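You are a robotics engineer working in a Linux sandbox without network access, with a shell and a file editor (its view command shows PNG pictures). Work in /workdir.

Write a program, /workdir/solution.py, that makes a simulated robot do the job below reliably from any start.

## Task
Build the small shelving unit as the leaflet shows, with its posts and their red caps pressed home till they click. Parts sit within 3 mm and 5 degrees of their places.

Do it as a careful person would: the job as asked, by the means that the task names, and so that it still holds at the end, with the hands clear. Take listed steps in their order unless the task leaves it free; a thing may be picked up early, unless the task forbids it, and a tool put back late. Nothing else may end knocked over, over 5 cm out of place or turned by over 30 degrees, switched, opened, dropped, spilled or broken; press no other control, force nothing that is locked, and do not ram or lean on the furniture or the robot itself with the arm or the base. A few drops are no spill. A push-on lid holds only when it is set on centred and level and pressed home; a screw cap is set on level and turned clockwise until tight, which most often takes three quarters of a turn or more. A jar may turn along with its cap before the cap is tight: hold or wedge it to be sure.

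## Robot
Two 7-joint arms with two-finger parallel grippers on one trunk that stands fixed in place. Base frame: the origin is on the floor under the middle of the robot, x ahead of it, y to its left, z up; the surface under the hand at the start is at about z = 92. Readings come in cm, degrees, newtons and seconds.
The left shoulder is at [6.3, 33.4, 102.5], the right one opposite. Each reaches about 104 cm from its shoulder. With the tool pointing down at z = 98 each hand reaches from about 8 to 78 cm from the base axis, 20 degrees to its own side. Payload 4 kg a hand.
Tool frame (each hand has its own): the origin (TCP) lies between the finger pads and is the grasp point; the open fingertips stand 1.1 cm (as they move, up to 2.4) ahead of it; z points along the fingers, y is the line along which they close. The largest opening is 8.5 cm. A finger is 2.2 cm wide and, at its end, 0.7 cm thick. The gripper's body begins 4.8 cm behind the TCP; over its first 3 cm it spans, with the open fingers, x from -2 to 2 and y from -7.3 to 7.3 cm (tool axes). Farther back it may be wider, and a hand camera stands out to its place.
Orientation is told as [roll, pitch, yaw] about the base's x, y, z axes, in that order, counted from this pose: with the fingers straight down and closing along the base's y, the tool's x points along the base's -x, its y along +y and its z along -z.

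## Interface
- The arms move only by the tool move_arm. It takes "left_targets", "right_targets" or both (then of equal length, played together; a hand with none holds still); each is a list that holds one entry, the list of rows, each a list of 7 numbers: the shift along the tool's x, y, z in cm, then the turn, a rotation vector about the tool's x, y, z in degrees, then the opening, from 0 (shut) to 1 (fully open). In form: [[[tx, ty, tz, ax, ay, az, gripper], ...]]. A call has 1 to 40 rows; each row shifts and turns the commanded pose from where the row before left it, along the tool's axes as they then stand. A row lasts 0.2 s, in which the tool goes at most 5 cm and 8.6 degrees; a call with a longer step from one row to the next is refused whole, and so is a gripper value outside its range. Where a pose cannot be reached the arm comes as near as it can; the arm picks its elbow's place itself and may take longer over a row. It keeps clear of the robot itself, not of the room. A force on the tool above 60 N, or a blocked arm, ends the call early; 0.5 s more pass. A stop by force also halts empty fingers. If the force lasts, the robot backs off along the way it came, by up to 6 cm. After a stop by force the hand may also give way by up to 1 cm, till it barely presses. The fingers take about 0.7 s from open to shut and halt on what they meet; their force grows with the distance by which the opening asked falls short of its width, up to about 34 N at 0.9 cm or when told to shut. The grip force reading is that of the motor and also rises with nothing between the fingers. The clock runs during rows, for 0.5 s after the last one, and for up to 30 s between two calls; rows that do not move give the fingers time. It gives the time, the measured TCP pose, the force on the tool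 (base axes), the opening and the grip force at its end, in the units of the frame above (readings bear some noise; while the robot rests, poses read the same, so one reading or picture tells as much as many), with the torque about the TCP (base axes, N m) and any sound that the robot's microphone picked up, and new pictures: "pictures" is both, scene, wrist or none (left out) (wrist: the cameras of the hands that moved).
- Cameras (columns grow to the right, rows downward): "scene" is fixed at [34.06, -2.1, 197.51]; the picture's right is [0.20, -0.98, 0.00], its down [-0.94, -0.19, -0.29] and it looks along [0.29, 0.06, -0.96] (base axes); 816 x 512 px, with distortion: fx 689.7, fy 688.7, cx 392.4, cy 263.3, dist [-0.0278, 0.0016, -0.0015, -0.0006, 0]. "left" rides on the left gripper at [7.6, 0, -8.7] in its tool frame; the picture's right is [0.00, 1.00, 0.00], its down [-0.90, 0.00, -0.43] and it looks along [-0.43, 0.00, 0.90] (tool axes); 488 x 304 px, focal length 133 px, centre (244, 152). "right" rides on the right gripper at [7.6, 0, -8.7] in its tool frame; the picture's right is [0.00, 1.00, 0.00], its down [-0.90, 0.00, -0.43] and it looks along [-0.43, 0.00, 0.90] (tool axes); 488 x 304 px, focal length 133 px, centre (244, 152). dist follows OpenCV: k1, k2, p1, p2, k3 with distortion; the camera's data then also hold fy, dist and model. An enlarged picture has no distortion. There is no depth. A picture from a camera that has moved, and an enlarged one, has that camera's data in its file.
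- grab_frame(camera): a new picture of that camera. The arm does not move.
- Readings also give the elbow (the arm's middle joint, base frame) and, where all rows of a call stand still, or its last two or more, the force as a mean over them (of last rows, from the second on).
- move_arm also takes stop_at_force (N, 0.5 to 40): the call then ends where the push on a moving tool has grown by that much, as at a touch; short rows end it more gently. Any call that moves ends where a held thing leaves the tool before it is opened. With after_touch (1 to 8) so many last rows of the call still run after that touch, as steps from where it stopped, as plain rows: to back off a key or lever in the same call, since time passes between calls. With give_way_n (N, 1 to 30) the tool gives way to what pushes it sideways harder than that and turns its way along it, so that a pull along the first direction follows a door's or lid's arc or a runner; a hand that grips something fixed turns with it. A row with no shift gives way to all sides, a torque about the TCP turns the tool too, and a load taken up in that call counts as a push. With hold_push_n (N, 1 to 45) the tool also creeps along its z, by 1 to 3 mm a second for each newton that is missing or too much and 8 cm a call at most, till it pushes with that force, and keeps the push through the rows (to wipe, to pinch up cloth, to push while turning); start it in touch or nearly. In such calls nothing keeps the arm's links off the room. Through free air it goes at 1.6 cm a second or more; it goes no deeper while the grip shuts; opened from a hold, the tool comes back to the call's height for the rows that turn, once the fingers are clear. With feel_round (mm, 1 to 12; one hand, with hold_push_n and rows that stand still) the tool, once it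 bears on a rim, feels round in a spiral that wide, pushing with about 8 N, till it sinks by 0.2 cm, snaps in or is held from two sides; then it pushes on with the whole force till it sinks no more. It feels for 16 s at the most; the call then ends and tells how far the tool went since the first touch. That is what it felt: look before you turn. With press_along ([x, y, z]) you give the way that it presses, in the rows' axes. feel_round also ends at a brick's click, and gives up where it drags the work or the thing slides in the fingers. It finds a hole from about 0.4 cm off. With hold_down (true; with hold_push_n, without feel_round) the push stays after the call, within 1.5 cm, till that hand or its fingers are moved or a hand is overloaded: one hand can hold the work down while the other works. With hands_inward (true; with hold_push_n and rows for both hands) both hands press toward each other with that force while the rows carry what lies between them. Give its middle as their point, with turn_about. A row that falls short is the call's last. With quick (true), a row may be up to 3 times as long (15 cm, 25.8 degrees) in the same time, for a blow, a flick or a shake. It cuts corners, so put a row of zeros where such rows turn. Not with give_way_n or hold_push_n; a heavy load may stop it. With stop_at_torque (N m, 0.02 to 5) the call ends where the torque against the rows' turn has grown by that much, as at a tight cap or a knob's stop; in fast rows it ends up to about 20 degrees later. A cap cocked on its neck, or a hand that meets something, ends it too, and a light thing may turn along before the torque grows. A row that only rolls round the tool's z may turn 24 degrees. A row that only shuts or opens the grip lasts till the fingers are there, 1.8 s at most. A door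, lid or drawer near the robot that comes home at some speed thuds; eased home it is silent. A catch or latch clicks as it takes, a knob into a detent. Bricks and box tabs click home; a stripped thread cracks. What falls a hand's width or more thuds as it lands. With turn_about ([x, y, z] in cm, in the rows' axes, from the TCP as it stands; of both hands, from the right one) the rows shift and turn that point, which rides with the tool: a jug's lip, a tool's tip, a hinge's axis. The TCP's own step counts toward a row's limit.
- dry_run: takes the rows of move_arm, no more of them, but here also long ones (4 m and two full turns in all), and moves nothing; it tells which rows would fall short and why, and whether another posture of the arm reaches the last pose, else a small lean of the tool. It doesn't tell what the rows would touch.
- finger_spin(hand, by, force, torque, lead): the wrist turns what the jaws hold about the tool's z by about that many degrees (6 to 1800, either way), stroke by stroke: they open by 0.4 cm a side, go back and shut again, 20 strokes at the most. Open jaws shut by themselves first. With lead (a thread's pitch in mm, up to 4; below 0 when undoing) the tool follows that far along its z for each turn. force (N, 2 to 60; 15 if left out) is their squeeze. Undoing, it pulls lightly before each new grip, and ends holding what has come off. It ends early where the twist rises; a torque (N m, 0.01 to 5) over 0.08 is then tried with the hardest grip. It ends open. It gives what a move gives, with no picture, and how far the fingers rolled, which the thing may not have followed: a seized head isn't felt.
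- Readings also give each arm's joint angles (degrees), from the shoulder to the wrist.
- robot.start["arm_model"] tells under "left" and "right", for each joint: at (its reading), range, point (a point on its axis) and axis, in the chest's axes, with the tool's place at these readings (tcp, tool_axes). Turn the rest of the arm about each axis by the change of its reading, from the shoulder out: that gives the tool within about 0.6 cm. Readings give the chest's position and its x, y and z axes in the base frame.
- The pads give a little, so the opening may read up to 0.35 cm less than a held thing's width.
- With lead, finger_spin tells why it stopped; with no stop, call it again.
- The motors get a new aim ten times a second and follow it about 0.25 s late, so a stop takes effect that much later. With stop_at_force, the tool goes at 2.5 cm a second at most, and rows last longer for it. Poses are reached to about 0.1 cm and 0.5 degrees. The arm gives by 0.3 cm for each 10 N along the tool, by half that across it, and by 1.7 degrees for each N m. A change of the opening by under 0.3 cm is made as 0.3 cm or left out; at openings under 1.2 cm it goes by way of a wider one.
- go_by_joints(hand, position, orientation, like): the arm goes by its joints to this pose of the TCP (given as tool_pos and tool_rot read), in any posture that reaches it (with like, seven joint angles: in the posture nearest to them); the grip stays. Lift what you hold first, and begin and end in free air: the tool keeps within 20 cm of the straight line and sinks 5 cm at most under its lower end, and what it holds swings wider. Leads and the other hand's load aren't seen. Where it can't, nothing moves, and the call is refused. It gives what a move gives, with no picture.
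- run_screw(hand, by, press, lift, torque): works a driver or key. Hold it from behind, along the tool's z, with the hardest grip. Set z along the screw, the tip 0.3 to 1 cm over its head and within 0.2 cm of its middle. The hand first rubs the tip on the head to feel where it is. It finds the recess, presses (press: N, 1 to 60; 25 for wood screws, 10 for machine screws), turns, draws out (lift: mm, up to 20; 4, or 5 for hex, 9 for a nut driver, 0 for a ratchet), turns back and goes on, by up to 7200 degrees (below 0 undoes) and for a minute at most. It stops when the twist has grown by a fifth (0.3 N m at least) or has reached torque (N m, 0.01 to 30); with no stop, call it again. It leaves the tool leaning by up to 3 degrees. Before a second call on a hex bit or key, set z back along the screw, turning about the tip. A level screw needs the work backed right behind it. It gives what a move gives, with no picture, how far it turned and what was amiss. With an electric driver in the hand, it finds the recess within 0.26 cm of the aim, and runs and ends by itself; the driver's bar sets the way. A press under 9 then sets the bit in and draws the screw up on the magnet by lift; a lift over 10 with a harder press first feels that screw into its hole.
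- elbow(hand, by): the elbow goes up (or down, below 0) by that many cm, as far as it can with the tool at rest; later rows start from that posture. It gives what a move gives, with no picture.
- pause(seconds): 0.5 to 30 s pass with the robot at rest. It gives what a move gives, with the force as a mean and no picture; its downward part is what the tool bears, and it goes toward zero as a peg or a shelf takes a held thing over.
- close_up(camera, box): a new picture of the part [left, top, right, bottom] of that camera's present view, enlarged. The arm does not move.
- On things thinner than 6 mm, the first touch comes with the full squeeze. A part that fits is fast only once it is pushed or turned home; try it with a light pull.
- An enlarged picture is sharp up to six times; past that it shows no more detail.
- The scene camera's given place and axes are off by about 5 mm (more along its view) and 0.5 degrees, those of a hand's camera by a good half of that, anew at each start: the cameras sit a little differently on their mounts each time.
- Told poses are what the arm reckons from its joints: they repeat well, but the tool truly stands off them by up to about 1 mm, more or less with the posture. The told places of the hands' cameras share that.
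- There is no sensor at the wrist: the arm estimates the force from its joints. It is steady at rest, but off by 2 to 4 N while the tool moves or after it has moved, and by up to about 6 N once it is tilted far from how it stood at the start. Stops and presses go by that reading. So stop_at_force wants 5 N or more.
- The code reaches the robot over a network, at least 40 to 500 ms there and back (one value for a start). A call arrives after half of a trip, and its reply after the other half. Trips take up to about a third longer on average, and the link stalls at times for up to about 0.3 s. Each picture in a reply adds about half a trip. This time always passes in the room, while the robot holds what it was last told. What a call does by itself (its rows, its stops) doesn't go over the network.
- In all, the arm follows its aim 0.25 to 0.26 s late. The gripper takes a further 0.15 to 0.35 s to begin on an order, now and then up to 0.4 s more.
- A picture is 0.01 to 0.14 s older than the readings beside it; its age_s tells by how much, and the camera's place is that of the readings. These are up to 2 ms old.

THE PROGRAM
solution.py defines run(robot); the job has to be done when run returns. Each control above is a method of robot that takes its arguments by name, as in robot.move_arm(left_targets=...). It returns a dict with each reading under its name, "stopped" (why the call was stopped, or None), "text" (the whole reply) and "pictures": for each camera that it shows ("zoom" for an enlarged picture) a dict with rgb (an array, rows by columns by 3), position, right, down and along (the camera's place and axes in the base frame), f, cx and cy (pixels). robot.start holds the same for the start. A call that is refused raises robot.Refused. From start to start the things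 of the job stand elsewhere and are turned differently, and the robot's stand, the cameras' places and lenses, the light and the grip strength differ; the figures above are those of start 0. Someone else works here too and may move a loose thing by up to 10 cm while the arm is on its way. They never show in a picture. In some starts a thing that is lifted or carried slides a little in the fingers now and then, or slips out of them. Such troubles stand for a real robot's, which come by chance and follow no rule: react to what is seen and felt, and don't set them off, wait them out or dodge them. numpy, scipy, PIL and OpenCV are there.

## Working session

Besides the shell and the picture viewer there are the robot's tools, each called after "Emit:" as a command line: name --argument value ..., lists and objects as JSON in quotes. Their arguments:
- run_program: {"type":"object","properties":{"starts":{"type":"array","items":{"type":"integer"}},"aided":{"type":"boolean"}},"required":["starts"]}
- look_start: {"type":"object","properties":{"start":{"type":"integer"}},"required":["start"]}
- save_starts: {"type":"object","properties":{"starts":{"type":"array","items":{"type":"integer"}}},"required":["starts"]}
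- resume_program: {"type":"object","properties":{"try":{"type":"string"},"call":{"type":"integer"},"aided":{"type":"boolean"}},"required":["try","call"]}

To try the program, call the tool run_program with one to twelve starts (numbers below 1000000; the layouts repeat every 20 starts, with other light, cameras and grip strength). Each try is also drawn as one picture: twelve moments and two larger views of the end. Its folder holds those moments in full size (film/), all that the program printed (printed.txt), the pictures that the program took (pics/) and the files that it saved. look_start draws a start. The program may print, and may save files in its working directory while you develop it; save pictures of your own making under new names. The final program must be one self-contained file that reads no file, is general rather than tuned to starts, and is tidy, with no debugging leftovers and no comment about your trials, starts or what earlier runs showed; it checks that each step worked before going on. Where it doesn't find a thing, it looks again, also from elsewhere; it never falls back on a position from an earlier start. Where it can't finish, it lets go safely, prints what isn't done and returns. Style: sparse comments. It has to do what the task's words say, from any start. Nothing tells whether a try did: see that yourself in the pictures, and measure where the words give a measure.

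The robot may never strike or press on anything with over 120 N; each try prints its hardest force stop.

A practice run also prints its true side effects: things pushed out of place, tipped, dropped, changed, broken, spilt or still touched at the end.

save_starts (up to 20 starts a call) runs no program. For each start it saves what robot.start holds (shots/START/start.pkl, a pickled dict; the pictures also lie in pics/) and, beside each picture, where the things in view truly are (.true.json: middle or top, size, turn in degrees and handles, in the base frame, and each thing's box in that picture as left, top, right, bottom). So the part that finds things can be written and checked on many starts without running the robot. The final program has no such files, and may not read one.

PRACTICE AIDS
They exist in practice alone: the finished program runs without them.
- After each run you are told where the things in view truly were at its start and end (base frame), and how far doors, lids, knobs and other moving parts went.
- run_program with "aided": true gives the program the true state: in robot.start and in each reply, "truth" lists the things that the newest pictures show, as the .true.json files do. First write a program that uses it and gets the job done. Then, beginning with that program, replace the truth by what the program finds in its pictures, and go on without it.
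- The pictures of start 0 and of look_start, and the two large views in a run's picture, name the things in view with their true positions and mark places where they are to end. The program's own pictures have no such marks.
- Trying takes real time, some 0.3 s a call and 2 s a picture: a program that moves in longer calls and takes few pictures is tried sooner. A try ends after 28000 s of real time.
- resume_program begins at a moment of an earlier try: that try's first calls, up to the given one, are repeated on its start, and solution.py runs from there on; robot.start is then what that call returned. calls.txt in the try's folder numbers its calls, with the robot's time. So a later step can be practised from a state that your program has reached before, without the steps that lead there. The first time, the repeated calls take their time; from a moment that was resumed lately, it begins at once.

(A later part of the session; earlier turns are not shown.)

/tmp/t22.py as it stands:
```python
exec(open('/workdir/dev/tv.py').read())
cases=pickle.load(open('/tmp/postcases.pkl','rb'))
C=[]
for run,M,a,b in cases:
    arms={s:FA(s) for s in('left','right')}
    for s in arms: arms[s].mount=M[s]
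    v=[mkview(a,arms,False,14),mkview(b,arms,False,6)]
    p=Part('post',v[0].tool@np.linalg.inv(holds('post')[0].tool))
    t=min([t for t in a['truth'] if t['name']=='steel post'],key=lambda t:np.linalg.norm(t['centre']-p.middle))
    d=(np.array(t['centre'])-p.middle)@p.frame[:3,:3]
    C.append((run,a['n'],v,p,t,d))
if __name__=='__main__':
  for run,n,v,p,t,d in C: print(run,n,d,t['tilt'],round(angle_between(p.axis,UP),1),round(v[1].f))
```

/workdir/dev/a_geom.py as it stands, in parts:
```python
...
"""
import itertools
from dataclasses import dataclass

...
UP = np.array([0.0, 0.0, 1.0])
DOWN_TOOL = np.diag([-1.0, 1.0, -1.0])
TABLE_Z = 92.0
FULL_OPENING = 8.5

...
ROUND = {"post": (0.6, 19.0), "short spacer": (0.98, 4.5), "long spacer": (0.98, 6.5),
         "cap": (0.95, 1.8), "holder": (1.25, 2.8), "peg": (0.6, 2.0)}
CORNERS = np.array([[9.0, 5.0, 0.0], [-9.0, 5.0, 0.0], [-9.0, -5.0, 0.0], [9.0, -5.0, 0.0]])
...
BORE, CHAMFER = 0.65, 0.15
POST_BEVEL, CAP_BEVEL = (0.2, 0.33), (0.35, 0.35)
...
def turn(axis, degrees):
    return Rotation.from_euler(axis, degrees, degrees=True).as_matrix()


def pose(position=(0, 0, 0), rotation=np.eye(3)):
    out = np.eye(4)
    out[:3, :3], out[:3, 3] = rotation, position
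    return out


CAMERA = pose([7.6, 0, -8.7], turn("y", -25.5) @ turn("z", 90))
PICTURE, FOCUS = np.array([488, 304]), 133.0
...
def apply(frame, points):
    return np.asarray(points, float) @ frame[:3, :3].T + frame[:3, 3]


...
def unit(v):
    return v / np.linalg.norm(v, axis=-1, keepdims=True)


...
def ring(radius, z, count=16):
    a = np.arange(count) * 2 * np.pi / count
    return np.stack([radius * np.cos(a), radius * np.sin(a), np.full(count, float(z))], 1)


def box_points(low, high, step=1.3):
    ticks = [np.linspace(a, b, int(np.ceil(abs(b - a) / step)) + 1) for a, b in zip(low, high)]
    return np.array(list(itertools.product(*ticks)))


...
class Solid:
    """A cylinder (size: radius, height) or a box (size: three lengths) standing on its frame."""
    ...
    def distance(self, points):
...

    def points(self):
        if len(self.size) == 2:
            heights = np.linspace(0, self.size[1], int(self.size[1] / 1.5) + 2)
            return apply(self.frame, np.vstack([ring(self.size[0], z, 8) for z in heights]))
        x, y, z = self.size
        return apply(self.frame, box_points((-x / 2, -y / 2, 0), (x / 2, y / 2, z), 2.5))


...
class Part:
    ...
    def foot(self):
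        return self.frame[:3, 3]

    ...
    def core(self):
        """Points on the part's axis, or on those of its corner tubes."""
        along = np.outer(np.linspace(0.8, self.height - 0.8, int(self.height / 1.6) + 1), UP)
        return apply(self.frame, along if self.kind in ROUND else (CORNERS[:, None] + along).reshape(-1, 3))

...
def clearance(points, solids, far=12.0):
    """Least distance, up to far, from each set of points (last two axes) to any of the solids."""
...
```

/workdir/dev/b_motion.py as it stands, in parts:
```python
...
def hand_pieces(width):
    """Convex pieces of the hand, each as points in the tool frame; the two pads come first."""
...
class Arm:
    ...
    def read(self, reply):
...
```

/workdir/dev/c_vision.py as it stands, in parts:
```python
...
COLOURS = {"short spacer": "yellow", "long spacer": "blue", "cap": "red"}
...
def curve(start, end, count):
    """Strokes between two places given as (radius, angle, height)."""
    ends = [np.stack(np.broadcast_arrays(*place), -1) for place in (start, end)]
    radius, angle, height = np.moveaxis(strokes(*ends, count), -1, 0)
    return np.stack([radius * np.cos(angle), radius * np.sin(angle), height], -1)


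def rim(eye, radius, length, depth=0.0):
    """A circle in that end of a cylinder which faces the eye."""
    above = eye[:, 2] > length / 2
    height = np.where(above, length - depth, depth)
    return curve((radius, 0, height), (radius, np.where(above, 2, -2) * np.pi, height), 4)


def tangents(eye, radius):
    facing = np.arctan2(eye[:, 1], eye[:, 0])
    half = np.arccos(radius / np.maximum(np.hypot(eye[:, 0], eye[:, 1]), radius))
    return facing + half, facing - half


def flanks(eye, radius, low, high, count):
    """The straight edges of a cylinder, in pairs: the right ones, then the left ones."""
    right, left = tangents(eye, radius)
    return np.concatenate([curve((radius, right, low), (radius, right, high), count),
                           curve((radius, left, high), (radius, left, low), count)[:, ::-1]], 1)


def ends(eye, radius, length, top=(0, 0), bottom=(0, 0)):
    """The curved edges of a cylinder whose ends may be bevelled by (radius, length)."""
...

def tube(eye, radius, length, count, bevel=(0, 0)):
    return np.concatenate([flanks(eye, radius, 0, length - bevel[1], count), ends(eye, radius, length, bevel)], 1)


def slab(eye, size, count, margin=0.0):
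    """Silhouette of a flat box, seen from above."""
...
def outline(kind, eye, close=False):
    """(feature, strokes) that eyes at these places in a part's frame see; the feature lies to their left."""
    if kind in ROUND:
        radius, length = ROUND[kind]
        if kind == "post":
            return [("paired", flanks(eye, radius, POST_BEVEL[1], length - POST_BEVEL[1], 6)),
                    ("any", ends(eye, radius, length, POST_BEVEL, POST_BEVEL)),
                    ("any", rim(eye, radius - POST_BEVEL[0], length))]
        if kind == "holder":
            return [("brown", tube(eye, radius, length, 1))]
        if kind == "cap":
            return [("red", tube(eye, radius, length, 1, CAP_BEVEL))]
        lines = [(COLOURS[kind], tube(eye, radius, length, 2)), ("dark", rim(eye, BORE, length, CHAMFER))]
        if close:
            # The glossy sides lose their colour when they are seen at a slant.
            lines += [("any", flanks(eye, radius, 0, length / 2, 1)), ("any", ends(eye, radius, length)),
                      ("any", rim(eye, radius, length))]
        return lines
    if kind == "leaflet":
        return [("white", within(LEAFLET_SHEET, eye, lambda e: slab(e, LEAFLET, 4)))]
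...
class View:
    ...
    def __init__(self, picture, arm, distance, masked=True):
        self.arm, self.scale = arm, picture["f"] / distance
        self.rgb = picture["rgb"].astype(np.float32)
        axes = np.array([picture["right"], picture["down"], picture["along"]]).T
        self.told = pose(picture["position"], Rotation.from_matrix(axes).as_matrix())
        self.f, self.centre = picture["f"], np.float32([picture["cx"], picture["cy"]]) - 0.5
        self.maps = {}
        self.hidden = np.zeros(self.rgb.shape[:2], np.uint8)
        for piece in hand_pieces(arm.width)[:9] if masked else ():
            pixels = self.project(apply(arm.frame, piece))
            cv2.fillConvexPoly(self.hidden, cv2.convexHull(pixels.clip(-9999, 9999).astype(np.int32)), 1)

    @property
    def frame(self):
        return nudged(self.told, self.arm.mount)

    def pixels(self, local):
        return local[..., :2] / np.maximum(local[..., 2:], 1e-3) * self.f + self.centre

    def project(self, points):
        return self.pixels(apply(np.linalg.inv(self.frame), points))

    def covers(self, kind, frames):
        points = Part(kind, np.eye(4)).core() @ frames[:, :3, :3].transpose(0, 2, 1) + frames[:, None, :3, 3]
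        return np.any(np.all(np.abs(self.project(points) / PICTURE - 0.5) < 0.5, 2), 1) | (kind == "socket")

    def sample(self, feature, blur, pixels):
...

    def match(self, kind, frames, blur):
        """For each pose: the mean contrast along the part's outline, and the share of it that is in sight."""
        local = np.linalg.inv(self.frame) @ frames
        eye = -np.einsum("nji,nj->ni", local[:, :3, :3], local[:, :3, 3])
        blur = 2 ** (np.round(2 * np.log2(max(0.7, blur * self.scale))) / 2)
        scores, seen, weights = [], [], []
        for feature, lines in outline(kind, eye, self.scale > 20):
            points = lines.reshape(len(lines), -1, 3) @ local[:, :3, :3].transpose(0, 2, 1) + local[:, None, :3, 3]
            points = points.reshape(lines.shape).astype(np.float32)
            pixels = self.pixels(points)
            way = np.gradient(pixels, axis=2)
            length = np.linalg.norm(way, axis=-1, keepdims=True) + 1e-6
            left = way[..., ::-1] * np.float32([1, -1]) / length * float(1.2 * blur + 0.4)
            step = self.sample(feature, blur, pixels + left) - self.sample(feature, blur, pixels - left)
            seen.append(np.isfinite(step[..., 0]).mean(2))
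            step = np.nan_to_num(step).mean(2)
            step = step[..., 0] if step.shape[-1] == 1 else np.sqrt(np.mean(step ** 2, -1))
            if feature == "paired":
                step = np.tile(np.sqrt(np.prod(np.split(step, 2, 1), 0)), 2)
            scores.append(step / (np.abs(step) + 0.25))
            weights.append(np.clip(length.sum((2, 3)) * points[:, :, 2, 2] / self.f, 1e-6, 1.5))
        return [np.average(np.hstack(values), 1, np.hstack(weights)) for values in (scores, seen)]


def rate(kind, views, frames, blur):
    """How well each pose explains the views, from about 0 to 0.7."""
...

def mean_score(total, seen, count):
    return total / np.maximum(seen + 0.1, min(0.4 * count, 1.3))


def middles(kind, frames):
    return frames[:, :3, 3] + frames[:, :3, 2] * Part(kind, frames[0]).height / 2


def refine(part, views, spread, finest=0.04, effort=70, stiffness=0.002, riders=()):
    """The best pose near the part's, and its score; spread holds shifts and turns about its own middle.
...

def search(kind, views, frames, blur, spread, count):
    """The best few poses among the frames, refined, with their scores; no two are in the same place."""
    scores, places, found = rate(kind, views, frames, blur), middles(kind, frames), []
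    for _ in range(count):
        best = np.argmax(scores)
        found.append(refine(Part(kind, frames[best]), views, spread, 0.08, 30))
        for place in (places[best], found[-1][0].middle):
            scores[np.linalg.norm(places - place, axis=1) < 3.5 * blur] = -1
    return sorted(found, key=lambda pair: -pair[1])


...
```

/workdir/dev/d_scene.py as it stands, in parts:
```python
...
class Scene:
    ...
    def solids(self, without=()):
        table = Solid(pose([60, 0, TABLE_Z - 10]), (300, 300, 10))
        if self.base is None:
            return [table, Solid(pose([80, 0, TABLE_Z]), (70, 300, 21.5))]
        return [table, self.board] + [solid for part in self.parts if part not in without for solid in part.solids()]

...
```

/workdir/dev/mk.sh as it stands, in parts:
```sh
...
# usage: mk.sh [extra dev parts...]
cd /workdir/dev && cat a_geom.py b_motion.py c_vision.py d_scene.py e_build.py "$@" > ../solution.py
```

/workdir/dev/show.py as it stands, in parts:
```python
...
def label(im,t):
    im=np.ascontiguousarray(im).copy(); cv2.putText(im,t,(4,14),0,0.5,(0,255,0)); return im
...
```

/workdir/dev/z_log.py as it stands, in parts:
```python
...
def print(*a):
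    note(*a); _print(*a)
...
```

View /workdir/pics/m.png

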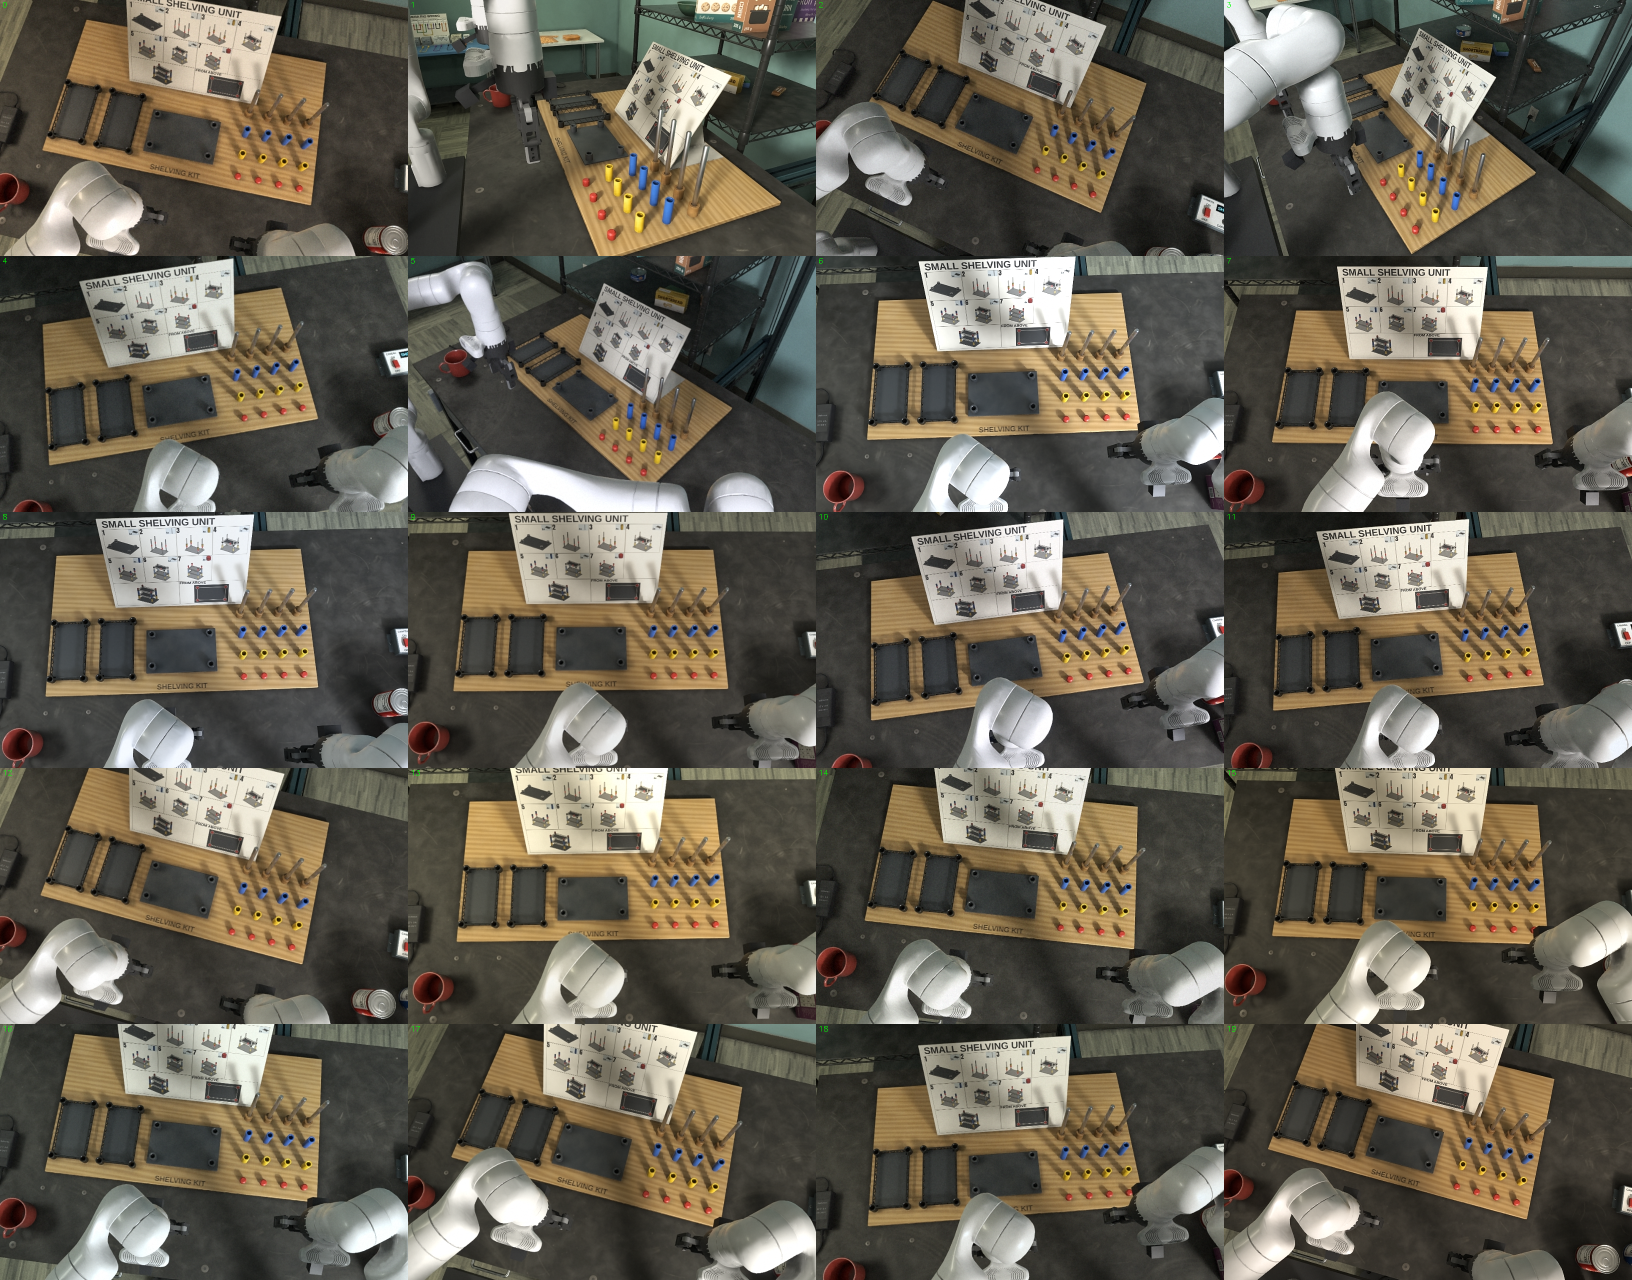

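```bash
cd /workdir/dev; mkdir -p old1 && cp a_geom.py b_motion.py c_vision.py d_scene.py e_build.py z_log.py old1/; python - <<'E'
import re
def sub(f,a,b,n=1):
    s=open(f).read(); assert s.count(a)>=1,(f,a); open(f,'w').write(s.replace(a,b) if n==0 else s.replace(a,b,n))
g='a_geom.py'
sub(g,'TABLE_Z = 92.0\n','TABLE_Z, BOARD_THICKNESS = 92.0, 1.2\n')
sub(g,'"holder": (1.25, 2.8), "peg": (0.6, 2.0)}','"holder": (1.25, 2.8), "peg": (0.6, 2.0), "post top": (0.6, 0.93)}')
sub(g,'''CAMERA = pose(''','''def poses(points, rotations=(np.eye(3),)):
    """Every rotation at every point."""
    frames = np.tile(np.eye(4), (len(rotations), len(points), 1, 1))
    frames[..., :3, 3], frames[..., :3, :3] = points, np.array(rotations)[:, None]
    return frames.reshape(-1, 4, 4)


def along(axes):
    """Rotations whose z is the given axis and whose x points as far down as it can."""
    x, y, z = np.transpose(axes)
    return Rotation.from_euler("ZY", np.transpose([np.arctan2(y, x), np.arctan2(np.hypot(x, y), z)])).as_matrix()


LYING = turn("y", 90)
CAMERA = pose(''')
sub(g,'''    ticks = [np.linspace(a, b, int(np.ceil(abs(b - a) / step)) + 1) for a, b in zip(low, high)]
    return np.array(list(itertools.product(*ticks)))''','''    counts = np.ceil(np.abs(np.subtract(high, low)) / step).astype(int) + 1
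    return np.stack(np.meshgrid(*map(np.linspace, low, high, counts), indexing="ij"), -1).reshape(-1, 3)''')
sub(g,'''    def points(self):
        if len(self.size) == 2:''','''    @property
    def top(self):
        return self.frame[2, 3] + self.size[-1]

    def points(self):
        if len(self.size) == 2:''')
sub(g,'''    @property
    def height(self):
        return ROUND[self.kind][1]''','''    @classmethod
    def around(cls, kind, middle, axis):
        return cls(kind, pose(middle - axis * ROUND[kind][1] / 2, along(axis)))

    @property
    def height(self):
        return ROUND[self.kind][1]''')
sub(g,'''    def points(self):
        return np.vstack([solid.points() for solid in self.solids()])
''','''    def offset(self, other):
        """How far the other part is from being in this one's place, whichever way round it is."""
        gaps = np.linalg.norm(self.core()[:, None] - other.core(), axis=2).min(1).max()
        return max(gaps, np.linalg.norm(self.axis - other.axis)) if self.kind == "cap" else gaps

    def points(self):
        return np.vstack([solid.points() for solid in self.solids()])
''')

v='c_vision.py'
sub(v,'''    """A circle in that end of a cylinder which faces the eye."""
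    above = eye[:, 2] > length / 2
    height = np.where(above, length - depth, depth)
    return curve''','''    """A circle in that end of a cylinder which faces the eye, if one does."""
    above = eye[:, 2] > length / 2
    height = np.where(above, length - depth, depth)
    radius = radius * (np.abs(eye[:, 2] - length / 2) - length / 2 > 0.2 * np.hypot(eye[:, 0], eye[:, 1]))
    return curve''')
sub(v,'''def flanks(eye, radius, low, high, count):
    """The straight edges of a cylinder, in pairs: the right ones, then the left ones."""
    right, left = tangents(eye, radius)
    return np.concatenate([curve((radius, right, low), (radius, right, high), count),
                           curve((radius, left, high), (radius, left, low), count)[:, ::-1]], 1)''','''def flanks(eye, radius, low, high, count, taper=0.0):
    """The straight edges of a cylinder, in pairs: the right ones, then the left ones."""
    right, left = tangents(eye, radius)
    return np.concatenate([curve((radius, right, low), (radius - taper, right, high), count),
                           curve((radius - taper, left, high), (radius, left, low), count)[:, ::-1]], 1)''')
sub(v,'''def tube(eye, radius, length, count, bevel=(0, 0)):
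    return np.concatenate([flanks(eye, radius, 0, length - bevel[1], count), ends(eye, radius, length, bevel)], 1)''','''def tube(eye, radius, length, count, bevel=(0, 0)):
    lines = [flanks(eye, radius, 0, length - bevel[1], count), ends(eye, radius, length, bevel)]
    if any(bevel):
        lines.insert(0, flanks(eye, radius, length - bevel[1], length, 1, bevel[0]))
    return np.concatenate(lines, 1)''')
sub(v,'''        if kind == "holder":
            return [("brown"''','''        if kind == "post top":
            return [("any", tube(eye, radius, length, 1, POST_BEVEL)[:, :-3]), ("any", rim(eye, radius - POST_BEVEL[0], length))]
        if kind == "holder":
            return [("brown"''')
sub(v,'''            return [("red", tube(eye, radius, length, 1, CAP_BEVEL))]''','''            return [("red", tube(eye, radius, length, 1, CAP_BEVEL)), ("dark", rim(eye, BORE * (eye[:, 2] < 0), length, CHAMFER))]''')
E
cat > /tmp/t27.py <<'E'
__name__='x'
exec(open('/tmp/t22.py').read())
C=[c for c in C if c[2][1].f<230]
sl=box_points((0,-0.2,-3),(0,0.2,1.5),0.04); res=[]
for i,(run,n,v,p,t,d) in enumerate(C):
    top=p.frame@pose(UP*(19-0.93))
    S=rate('post top',v[1:],top@poses(sl),0.02); k=S.argmax()
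    res.append([sl[k,2]-d[2],sl[k,1],S.max(),S.max()-S[np.abs(sl[:,2]-sl[k,2])>0.35].max()]); v[1].maps.clear()
r=np.array(res); print('mean',r.mean(0),'sd',r.std(0),'min',r.min(0),'bad',[(C[i][0][-2:],C[i][1],*r[i].round(2).tolist()) for i in np.flatnonzero(np.abs(r[:,0])>0.3)],flush=True)
E
export OMP_NUM_THREADS=1 OPENBLAS_NUM_THREADS=1; timeout 300 python /tmp/t27.py
```

```text
mean [-0.06  0.03  0.5   0.16] sd [0.13 0.07 0.08 0.06] min [-0.36 -0.12  0.34  0.02] bad [('31', 132, -0.36, 0.0, 0.38, 0.05), ('34', 62, 0.32, 0.08, 0.36, 0.03), ('36', 132, -0.33, 0.12, 0.35, 0.04)]
```

```bash
cd /workdir/dev; python - <<'E'
def sub(f,a,b,n=1):
    s=open(f).read(); assert s.count(a)>=1,(f,a); open(f,'w').write(s.replace(a,b,n))
v='c_vision.py'
sub('a_geom.py','import itertools\n','import copy\nimport itertools\nfrom collections import Counter\n')
sub(v,'''        self.maps = {}
        self.hidden = np.zeros(self.rgb.shape[:2], np.uint8)
        for piece in hand_pieces(arm.width)[:9] if masked else ():
            pixels = self.project(apply(arm.frame, piece))
            cv2.fillConvexPoly(self.hidden, cv2.convexHull(pixels.clip(-9999, 9999).astype(np.int32)), 1)
''','''        self.earlier = None
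        self.hidden = np.zeros(self.rgb.shape[:2], np.uint8)
        self.hide([apply(arm.frame, piece) for piece in hand_pieces(arm.width)[:9] if masked])

    def hide(self, pieces):
        self.maps, self.hidden = {}, self.hidden.copy()
        for piece in pieces:
            cv2.fillConvexPoly(self.hidden, cv2.convexHull(self.project(piece).clip(-9999, 9999).astype(np.int32)), 1)

    def without(self, parts):
        view = copy.copy(self)
        view.hide([part.points() for part in parts])
        return view
''')
sub(v,'''    def match(self, kind, frames, blur):''','''    def at(self, feature, points):
        """The feature where each of the points is seen; NaN for those out of sight."""
        return self.sample(feature, 1.0, self.project(points).astype(np.float32))[..., 0]

    def match(self, kind, frames, blur):''')
sub(v,'''def mean_score(total''','''def novelty(kind, views, frames, blur):
    """The rating, less that for what was already to be seen there in earlier pictures."""
    scores = rate(kind, views, frames, blur)
    best = np.argsort(-scores)[:3000]
    earlier = rate(kind, [view.earlier for view in views if view.earlier], frames[best], blur)
    out = np.full(len(frames), -1.0)
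    out[best] = scores[best] - 0.7 * np.maximum(0, earlier)
    return out


def mean_score(total''')
sub(v,'''def search(kind, views, frames, blur, spread, count):
    """The best few poses among the frames, refined, with their scores; no two are in the same place."""
    scores, places, found = rate(kind, views, frames, blur), middles(kind, frames), []
    for _ in range(count):
        best = np.argmax(scores)
        found.append(refine(Part(kind, frames[best]), views, spread, 0.08, 30))
        for place in (places[best], found[-1][0].middle):
            scores[np.linalg.norm(places - place, axis=1) < 3.5 * blur] = -1
    return sorted(found, key=lambda pair: -pair[1])
''','''def search(kind, views, frames, blur, spread, count, rating=rate):
    """The best few poses among the frames, refined, with their scores; no two are in the same place."""
    scores, places, found = rating(kind, views, frames, blur), middles(kind, frames), []
    for _ in range(count if len(frames) else 0):
        best = np.argmax(scores)
        part = refine(Part(kind, frames[best]), views, spread, 0.08, 30)[0]
        found.append((part, rating(kind, views, part.frame[None], 0.08)[0]))
        for place in (places[best], part.middle):
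            scores[np.linalg.norm(places - place, axis=1) < max(3.5 * blur, part.height / 3)] = -1
    return sorted(found, key=lambda pair: -pair[1])
''')
E
cat > d_scene.py <<'E'


KIT = {"shelf": 2, "long spacer": 4, "short spacer": 4, "cap": 4, "post": 4}
STANDS = {"post": "holder", "short spacer": "peg", "long spacer": "peg"}
SURE = {"base": 0.4, "stack": 0.2, "leaflet": 0.2, "shelf": 0.32, "holder": 0.24, "post": 0.22, "post top": 0.3,
        "short spacer": 0.3, "long spacer": 0.3, "cap": 0.3}


def table_top(level):
    return Solid(pose([58, 5, level - 10]), (66, 130, 10))


def spots(floor, step, rise=0.0, margin=0.0):
    """Points all over the top of a flat solid."""
    x, y, z = floor.size
    return apply(floor.frame, box_points((margin - x / 2, margin - y / 2, z + rise), (x / 2 - margin, y / 2 - margin, z + rise), step))


def yaws(start, stop, step, first=np.eye(3)):
    return [turn("z", angle) @ first for angle in np.arange(start, stop, step)]


def looseness(part, shift):
    """A spread of so much along each of the part's axes, with turns that move its ends about as far."""
    if part.kind == "shelf":
        return np.array([1, 1, 1, 7, 5, 4]) * shift
    angle = np.degrees(1 / (part.height / 2 + 1.5))
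    return np.array([1, 1, 1, angle, angle, 0]) * shift


class Scene:
    """What is known to be on the table."""

    def __init__(self):
        self.board = self.base = None
        self.fixed, self.loose, self.built = [], [], []

    @property
    def level(self):
        return self.base.foot[2]

    @property
    def parts(self):
        return [self.base] + self.fixed + self.loose + self.built

    def solids(self, without=()):
        if self.base is None:
            return [Solid(pose([60, 0, TABLE_Z - 10]), (300, 300, 10)), Solid(pose([80, 0, TABLE_Z]), (70, 300, 21.5))]
        table = Solid(pose([60, 0, self.level - BOARD_THICKNESS - 10]), (300, 300, 10))
        return [table, self.board] + [solid for part in self.parts if part not in without for solid in part.solids()]

    def floors(self):
        plates = [part.solids()[0] for part in self.parts if part.kind in ("base", "shelf") and part.upright]
        return [table_top(self.level - BOARD_THICKNESS), self.board] + plates

    def find_base(self, views):
        frames = poses(spots(table_top(TABLE_Z), 2.5, 1.0), yaws(0, 180, 12))
        base, score = search("base", views, frames, 1.2, (1.2, 1.2, 0.8, 0, 0, 5), 3)[0]
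        if score < SURE["base"]:
            return False
        self.set_base(base, views)
        frames = poses(spots(self.board, 2.5), yaws(-60, 61, 10))
        leaflet, score = search("leaflet", views, frames, 1.5, (1.5, 1.5, 0, 0, 0, 5), 2)[0]
        self.fixed = [leaflet] if score > SURE["leaflet"] else []
        return True

    def set_base(self, base, views):
        """Also outlines the board, as the patch of wood at the level of the base."""
        self.base = base
        x, y = np.meshgrid(np.arange(20, 105, 0.25), np.arange(-65, 75, 0.25))
        points = np.dstack([x, y, np.full_like(x, self.level)])
        wood = np.fmin.reduce([view.at("wood", points) for view in views]) > 0.5
        labels = ndimage.label(ndimage.binary_opening(wood, iterations=2))[0]
        patch = labels == np.argmax(np.bincount(labels.ravel(), labels.ravel() > 0))
        middle, size, angle = cv2.minAreaRect(points[patch][:, :2].astype(np.float32))
        self.board = Solid(pose([*middle, self.level - 3], turn("z", angle)), (size[0] + 0.25, size[1] + 0.25, 3))
        for part in self.fixed + self.loose:
            part.frame[2, 3] = self.level

    def sight_stack(self, views, play):
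        """Where the base with all that is built on it is seen, by how much that differs, and the score."""
        riders = [part for part in self.built if part.kind == "post"] + self.built[4:][-4:]
        seen, score = refine(self.base, views, (play, play, 0, 0, 0, 4 * play), 0.06, 30, riders=riders)
        return seen, seen.offset(self.base), score

    def move_stack(self, base):
        for part in self.built:
            part.frame = base.frame @ np.linalg.inv(self.base.frame) @ part.frame
        self.base = base

    def is_free(self, kind, frames):
        """Whether a part could be in these poses; it may be on a stand or threaded on a post."""
        core = Part(kind, np.eye(4)).core() @ frames[:, :3, :3].transpose(0, 2, 1) + frames[:, None, :3, 3]
        inner = [part for part in self.fixed + self.built if part.kind == STANDS.get(kind) or kind != part.kind == "post"]
        return clearance(core, self.solids(inner), 1.0) > 0.2

    def missing(self, kind):
        return KIT[kind] - sum(part.kind == kind for part in self.loose + self.built)

    def standing(self, kind, views):
        """Places where parts of the kind seem to stand on the board, with their scores."""
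        if kind == "shelf":
            frames, blur, spread = poses(spots(self.board, 2.5), yaws(0, 180, 12)), 1.0, (1.2, 1.2, 0.5, 0, 0, 5)
        else:
            frames, blur, spread = poses(spots(self.board, 1.0)), 0.5, (0.5, 0.5, 0, 0, 0, 0)
        frames = frames[self.is_free(kind, frames)]
        found = search("holder" if kind == "post" else kind, views, frames, blur, spread, self.missing(kind) + 3)
        if kind == "post":
            found = [refine(Part(kind, holder.frame), views, (0.2, 0.2, 0, 0, 0, 0), 0.08)
                     for holder, score in found if score > SURE["holder"]]
        for part, _ in found:
            part.frame[2, 3] = self.level
        return [(part, score) for part, score in found if score > SURE[kind]]

    def find_kit(self, views):
        for kind in filter(self.missing, KIT):
            for part, _ in self.standing(kind, views):
                if self.missing(kind) and self.is_free(kind, part.frame[None])[0]:
                    self.loose.append(part)
        return not any(map(self.missing, KIT))

    def add_stands(self):
        self.fixed += [Part(STANDS[part.kind], part.frame.copy()) for part in self.loose if part.kind in STANDS]

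    def forget_gone(self, views):
        for part in list(self.loose):
            seen = sum(view.covers(part.kind, part.frame[None])[0] for view in views)
            if seen > 1 and refine(part, views, looseness(part, 0.15), 0.08, 20)[1] < SURE[part.kind]:
                self.loose.remove(part)

    def fallen_poses(self, kind, views):
        """Poses on any floor in which a coloured part would be where its colour is seen."""
        radius, length = ROUND[kind]
        frames = []
        for floor in self.floors():
            for rise, rotations in ((length / 2, [np.eye(3)]), (radius, yaws(0, 180, 15, LYING))):
                points = spots(floor, 0.8, rise)
                colour = np.fmax.reduce([view.at(COLOURS[kind], points[None])[0] for view in views])
                frames.append(poses(points[colour > 0.5], rotations) @ pose(-UP * length / 2))
        return np.vstack(frames)

    def fallen_posts(self, views):
        """Bars in single pictures, each with its ends at all heights along their lines of sight."""
        radius, length = ROUND["post"]
        table = table_top(self.level + radius)
        lattice = box_points((0, -75, -75), (0, 75, 75), (1, 0.6, 3.0))
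        flat = np.vstack([pose(table.frame[:3, 3] + UP * 10, rotation) @ poses(lattice) for rotation in yaws(0, 180, 3.6, LYING)])
        flat = flat[table.distance(middles("post", flat) - UP) < 0]
        rises = box_points((-1.2, -1.2, -2), (17, 17, 2), (0.6, 0.6, 2))
        rises = rises[rises[:, :2].min(1) < 7]
        frames = []
        for view in views:
            eye = view.frame[:3, 3]
            for bar, _ in search("post", [view], flat, 0.25, (0, 0.3, 2, 1.5, 0, 0), 3, novelty):
                ends = apply(bar.frame, [UP * 0, UP * length])
                ends = ends + (eye - ends) * rises[:, :2, None] / (eye[2] - table.top)
                axes = unit(ends[:, 1] - ends[:, 0])
                feet = ends.mean(1) + axes * (rises[:, 2:] - length / 2)
                frames.append(poses(feet))
                frames[-1][:, :3, :3] = along(axes)
        return np.vstack(frames)

    def fallen_shelves(self, seat):
        """Poses flat on the table, propped up on something, and caught on the posts."""
        tilts = [turn("xy", angles) for angles in itertools.product((-24, -12, 0, 12, 24), repeat=2)]
        caught = seat.frame @ poses(box_points((-4, -4, 0), (4, 4, 16), 2.0), [a @ b for a in yaws(-12, 13, 12) for b in tilts])
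        propped = [a @ b for a in yaws(0, 180, 12) for b in (turn("x", 16), turn("x", -16), turn("y", 10), turn("y", -10))]
        return np.vstack([poses(spots(self.floors()[0], 2.5), yaws(0, 180, 12)), poses(spots(self.board, 2.5, 1.5), propped), caught])

    def guesses(self, kind, views, seat):
        """Where a missing part may be, likeliest first; the slower searches run only when they are asked for."""
        views = [view.without([part for part in self.loose + self.built if part.kind == kind != "shelf"]) for view in views]
        if kind == seat.kind and rate(kind, views, seat.frame[None], 0.2)[0] > 0.7 * SURE[kind]:
            yield seat
        if kind in ("post", "shelf"):
            yield from (part for part, _ in self.standing(kind, views))
        if kind == "shelf":
            frames, blur = self.fallen_shelves(seat), 1.0
        else:
            frames, blur = (self.fallen_posts(views), 0.25) if kind == "post" else (self.fallen_poses(kind, views), 0.4)
        frames = frames[self.is_free(kind, frames)]
        found = search(kind, views, frames, blur, looseness(Part(kind, np.eye(4)), blur), self.missing(kind) + 2, novelty)
        yield from (part for part, score in found if score > 0.4 * SURE[kind])

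    def identify(self, part, views):
        """The pose near the given one that fits the views best, and its score; a cap may be any way up."""
        guesses = [part]
        if part.kind == "cap":
            guesses += [Part.around("cap", part.middle, axis) for axis in [UP, -UP] + [spin[0] for spin in yaws(0, 360, 45)]]
        spread = looseness(part, 0.4) * (1, 1, 3 if part.kind == "post" else 1, 1, 1, 1)
        seen, score = max((refine(guess, views, spread, effort=30) for guess in guesses), key=lambda pair: pair[1])
        return self.settle(seen), score

    def settle(self, part):
        """Puts the part exactly on the floor that it seems to lie or stand on."""
        x, y, z = part.middle
        tops = [floor.top for floor in self.floors() if floor.top < z and floor.distance(np.array([x, y, floor.top - 0.1])) < 0]
        top = max(tops, default=self.level - BOARD_THICKNESS)
        if part.kind == "shelf":
            heading = np.degrees(np.arctan2(part.frame[1, 0], part.frame[0, 0]))
            rests = [Part("shelf", pose([x, y, top], turn("z", heading)))]
        else:
            axis = part.axis if part.kind == "cap" else part.axis * np.copysign(1, part.axis[2])
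            part = Part.around(part.kind, part.middle, axis)
            rests = [Part.around(part.kind, np.array([x, y, top + ROUND[part.kind][0]]), unit(axis * (1, 1, 0) + 1e-9)),
                     Part.around(part.kind, np.array([x, y, top + part.height / 2]), np.copysign(UP, axis[2]))]
        return next((rest for rest in rests if rest.offset(part) < 0.4), part)

    def clearings(self, kind):
        """Free places on the board where a part can be laid down, the roomiest first."""
        radius = ROUND[kind][0]
        points = spots(self.board, 1.5, radius, 3.5)
        space = points[:, None] + np.vstack([ring(0, 0, 1), ring(3, 8, 6), ring(4, 16, 6)])
        merit = clearance(space, self.solids()[2:], 6.0) - 0.04 * np.linalg.norm(points[:, :2], axis=1)
        for _ in range(4):
            best = points[np.argmax(merit)]
            merit[np.linalg.norm(points - best, axis=1) < 10] = -99
            yield Part.around(kind, best, np.array([0, np.copysign(1, best[1] - self.base.foot[1]), 0]))
E
```

```text
(no output)
```

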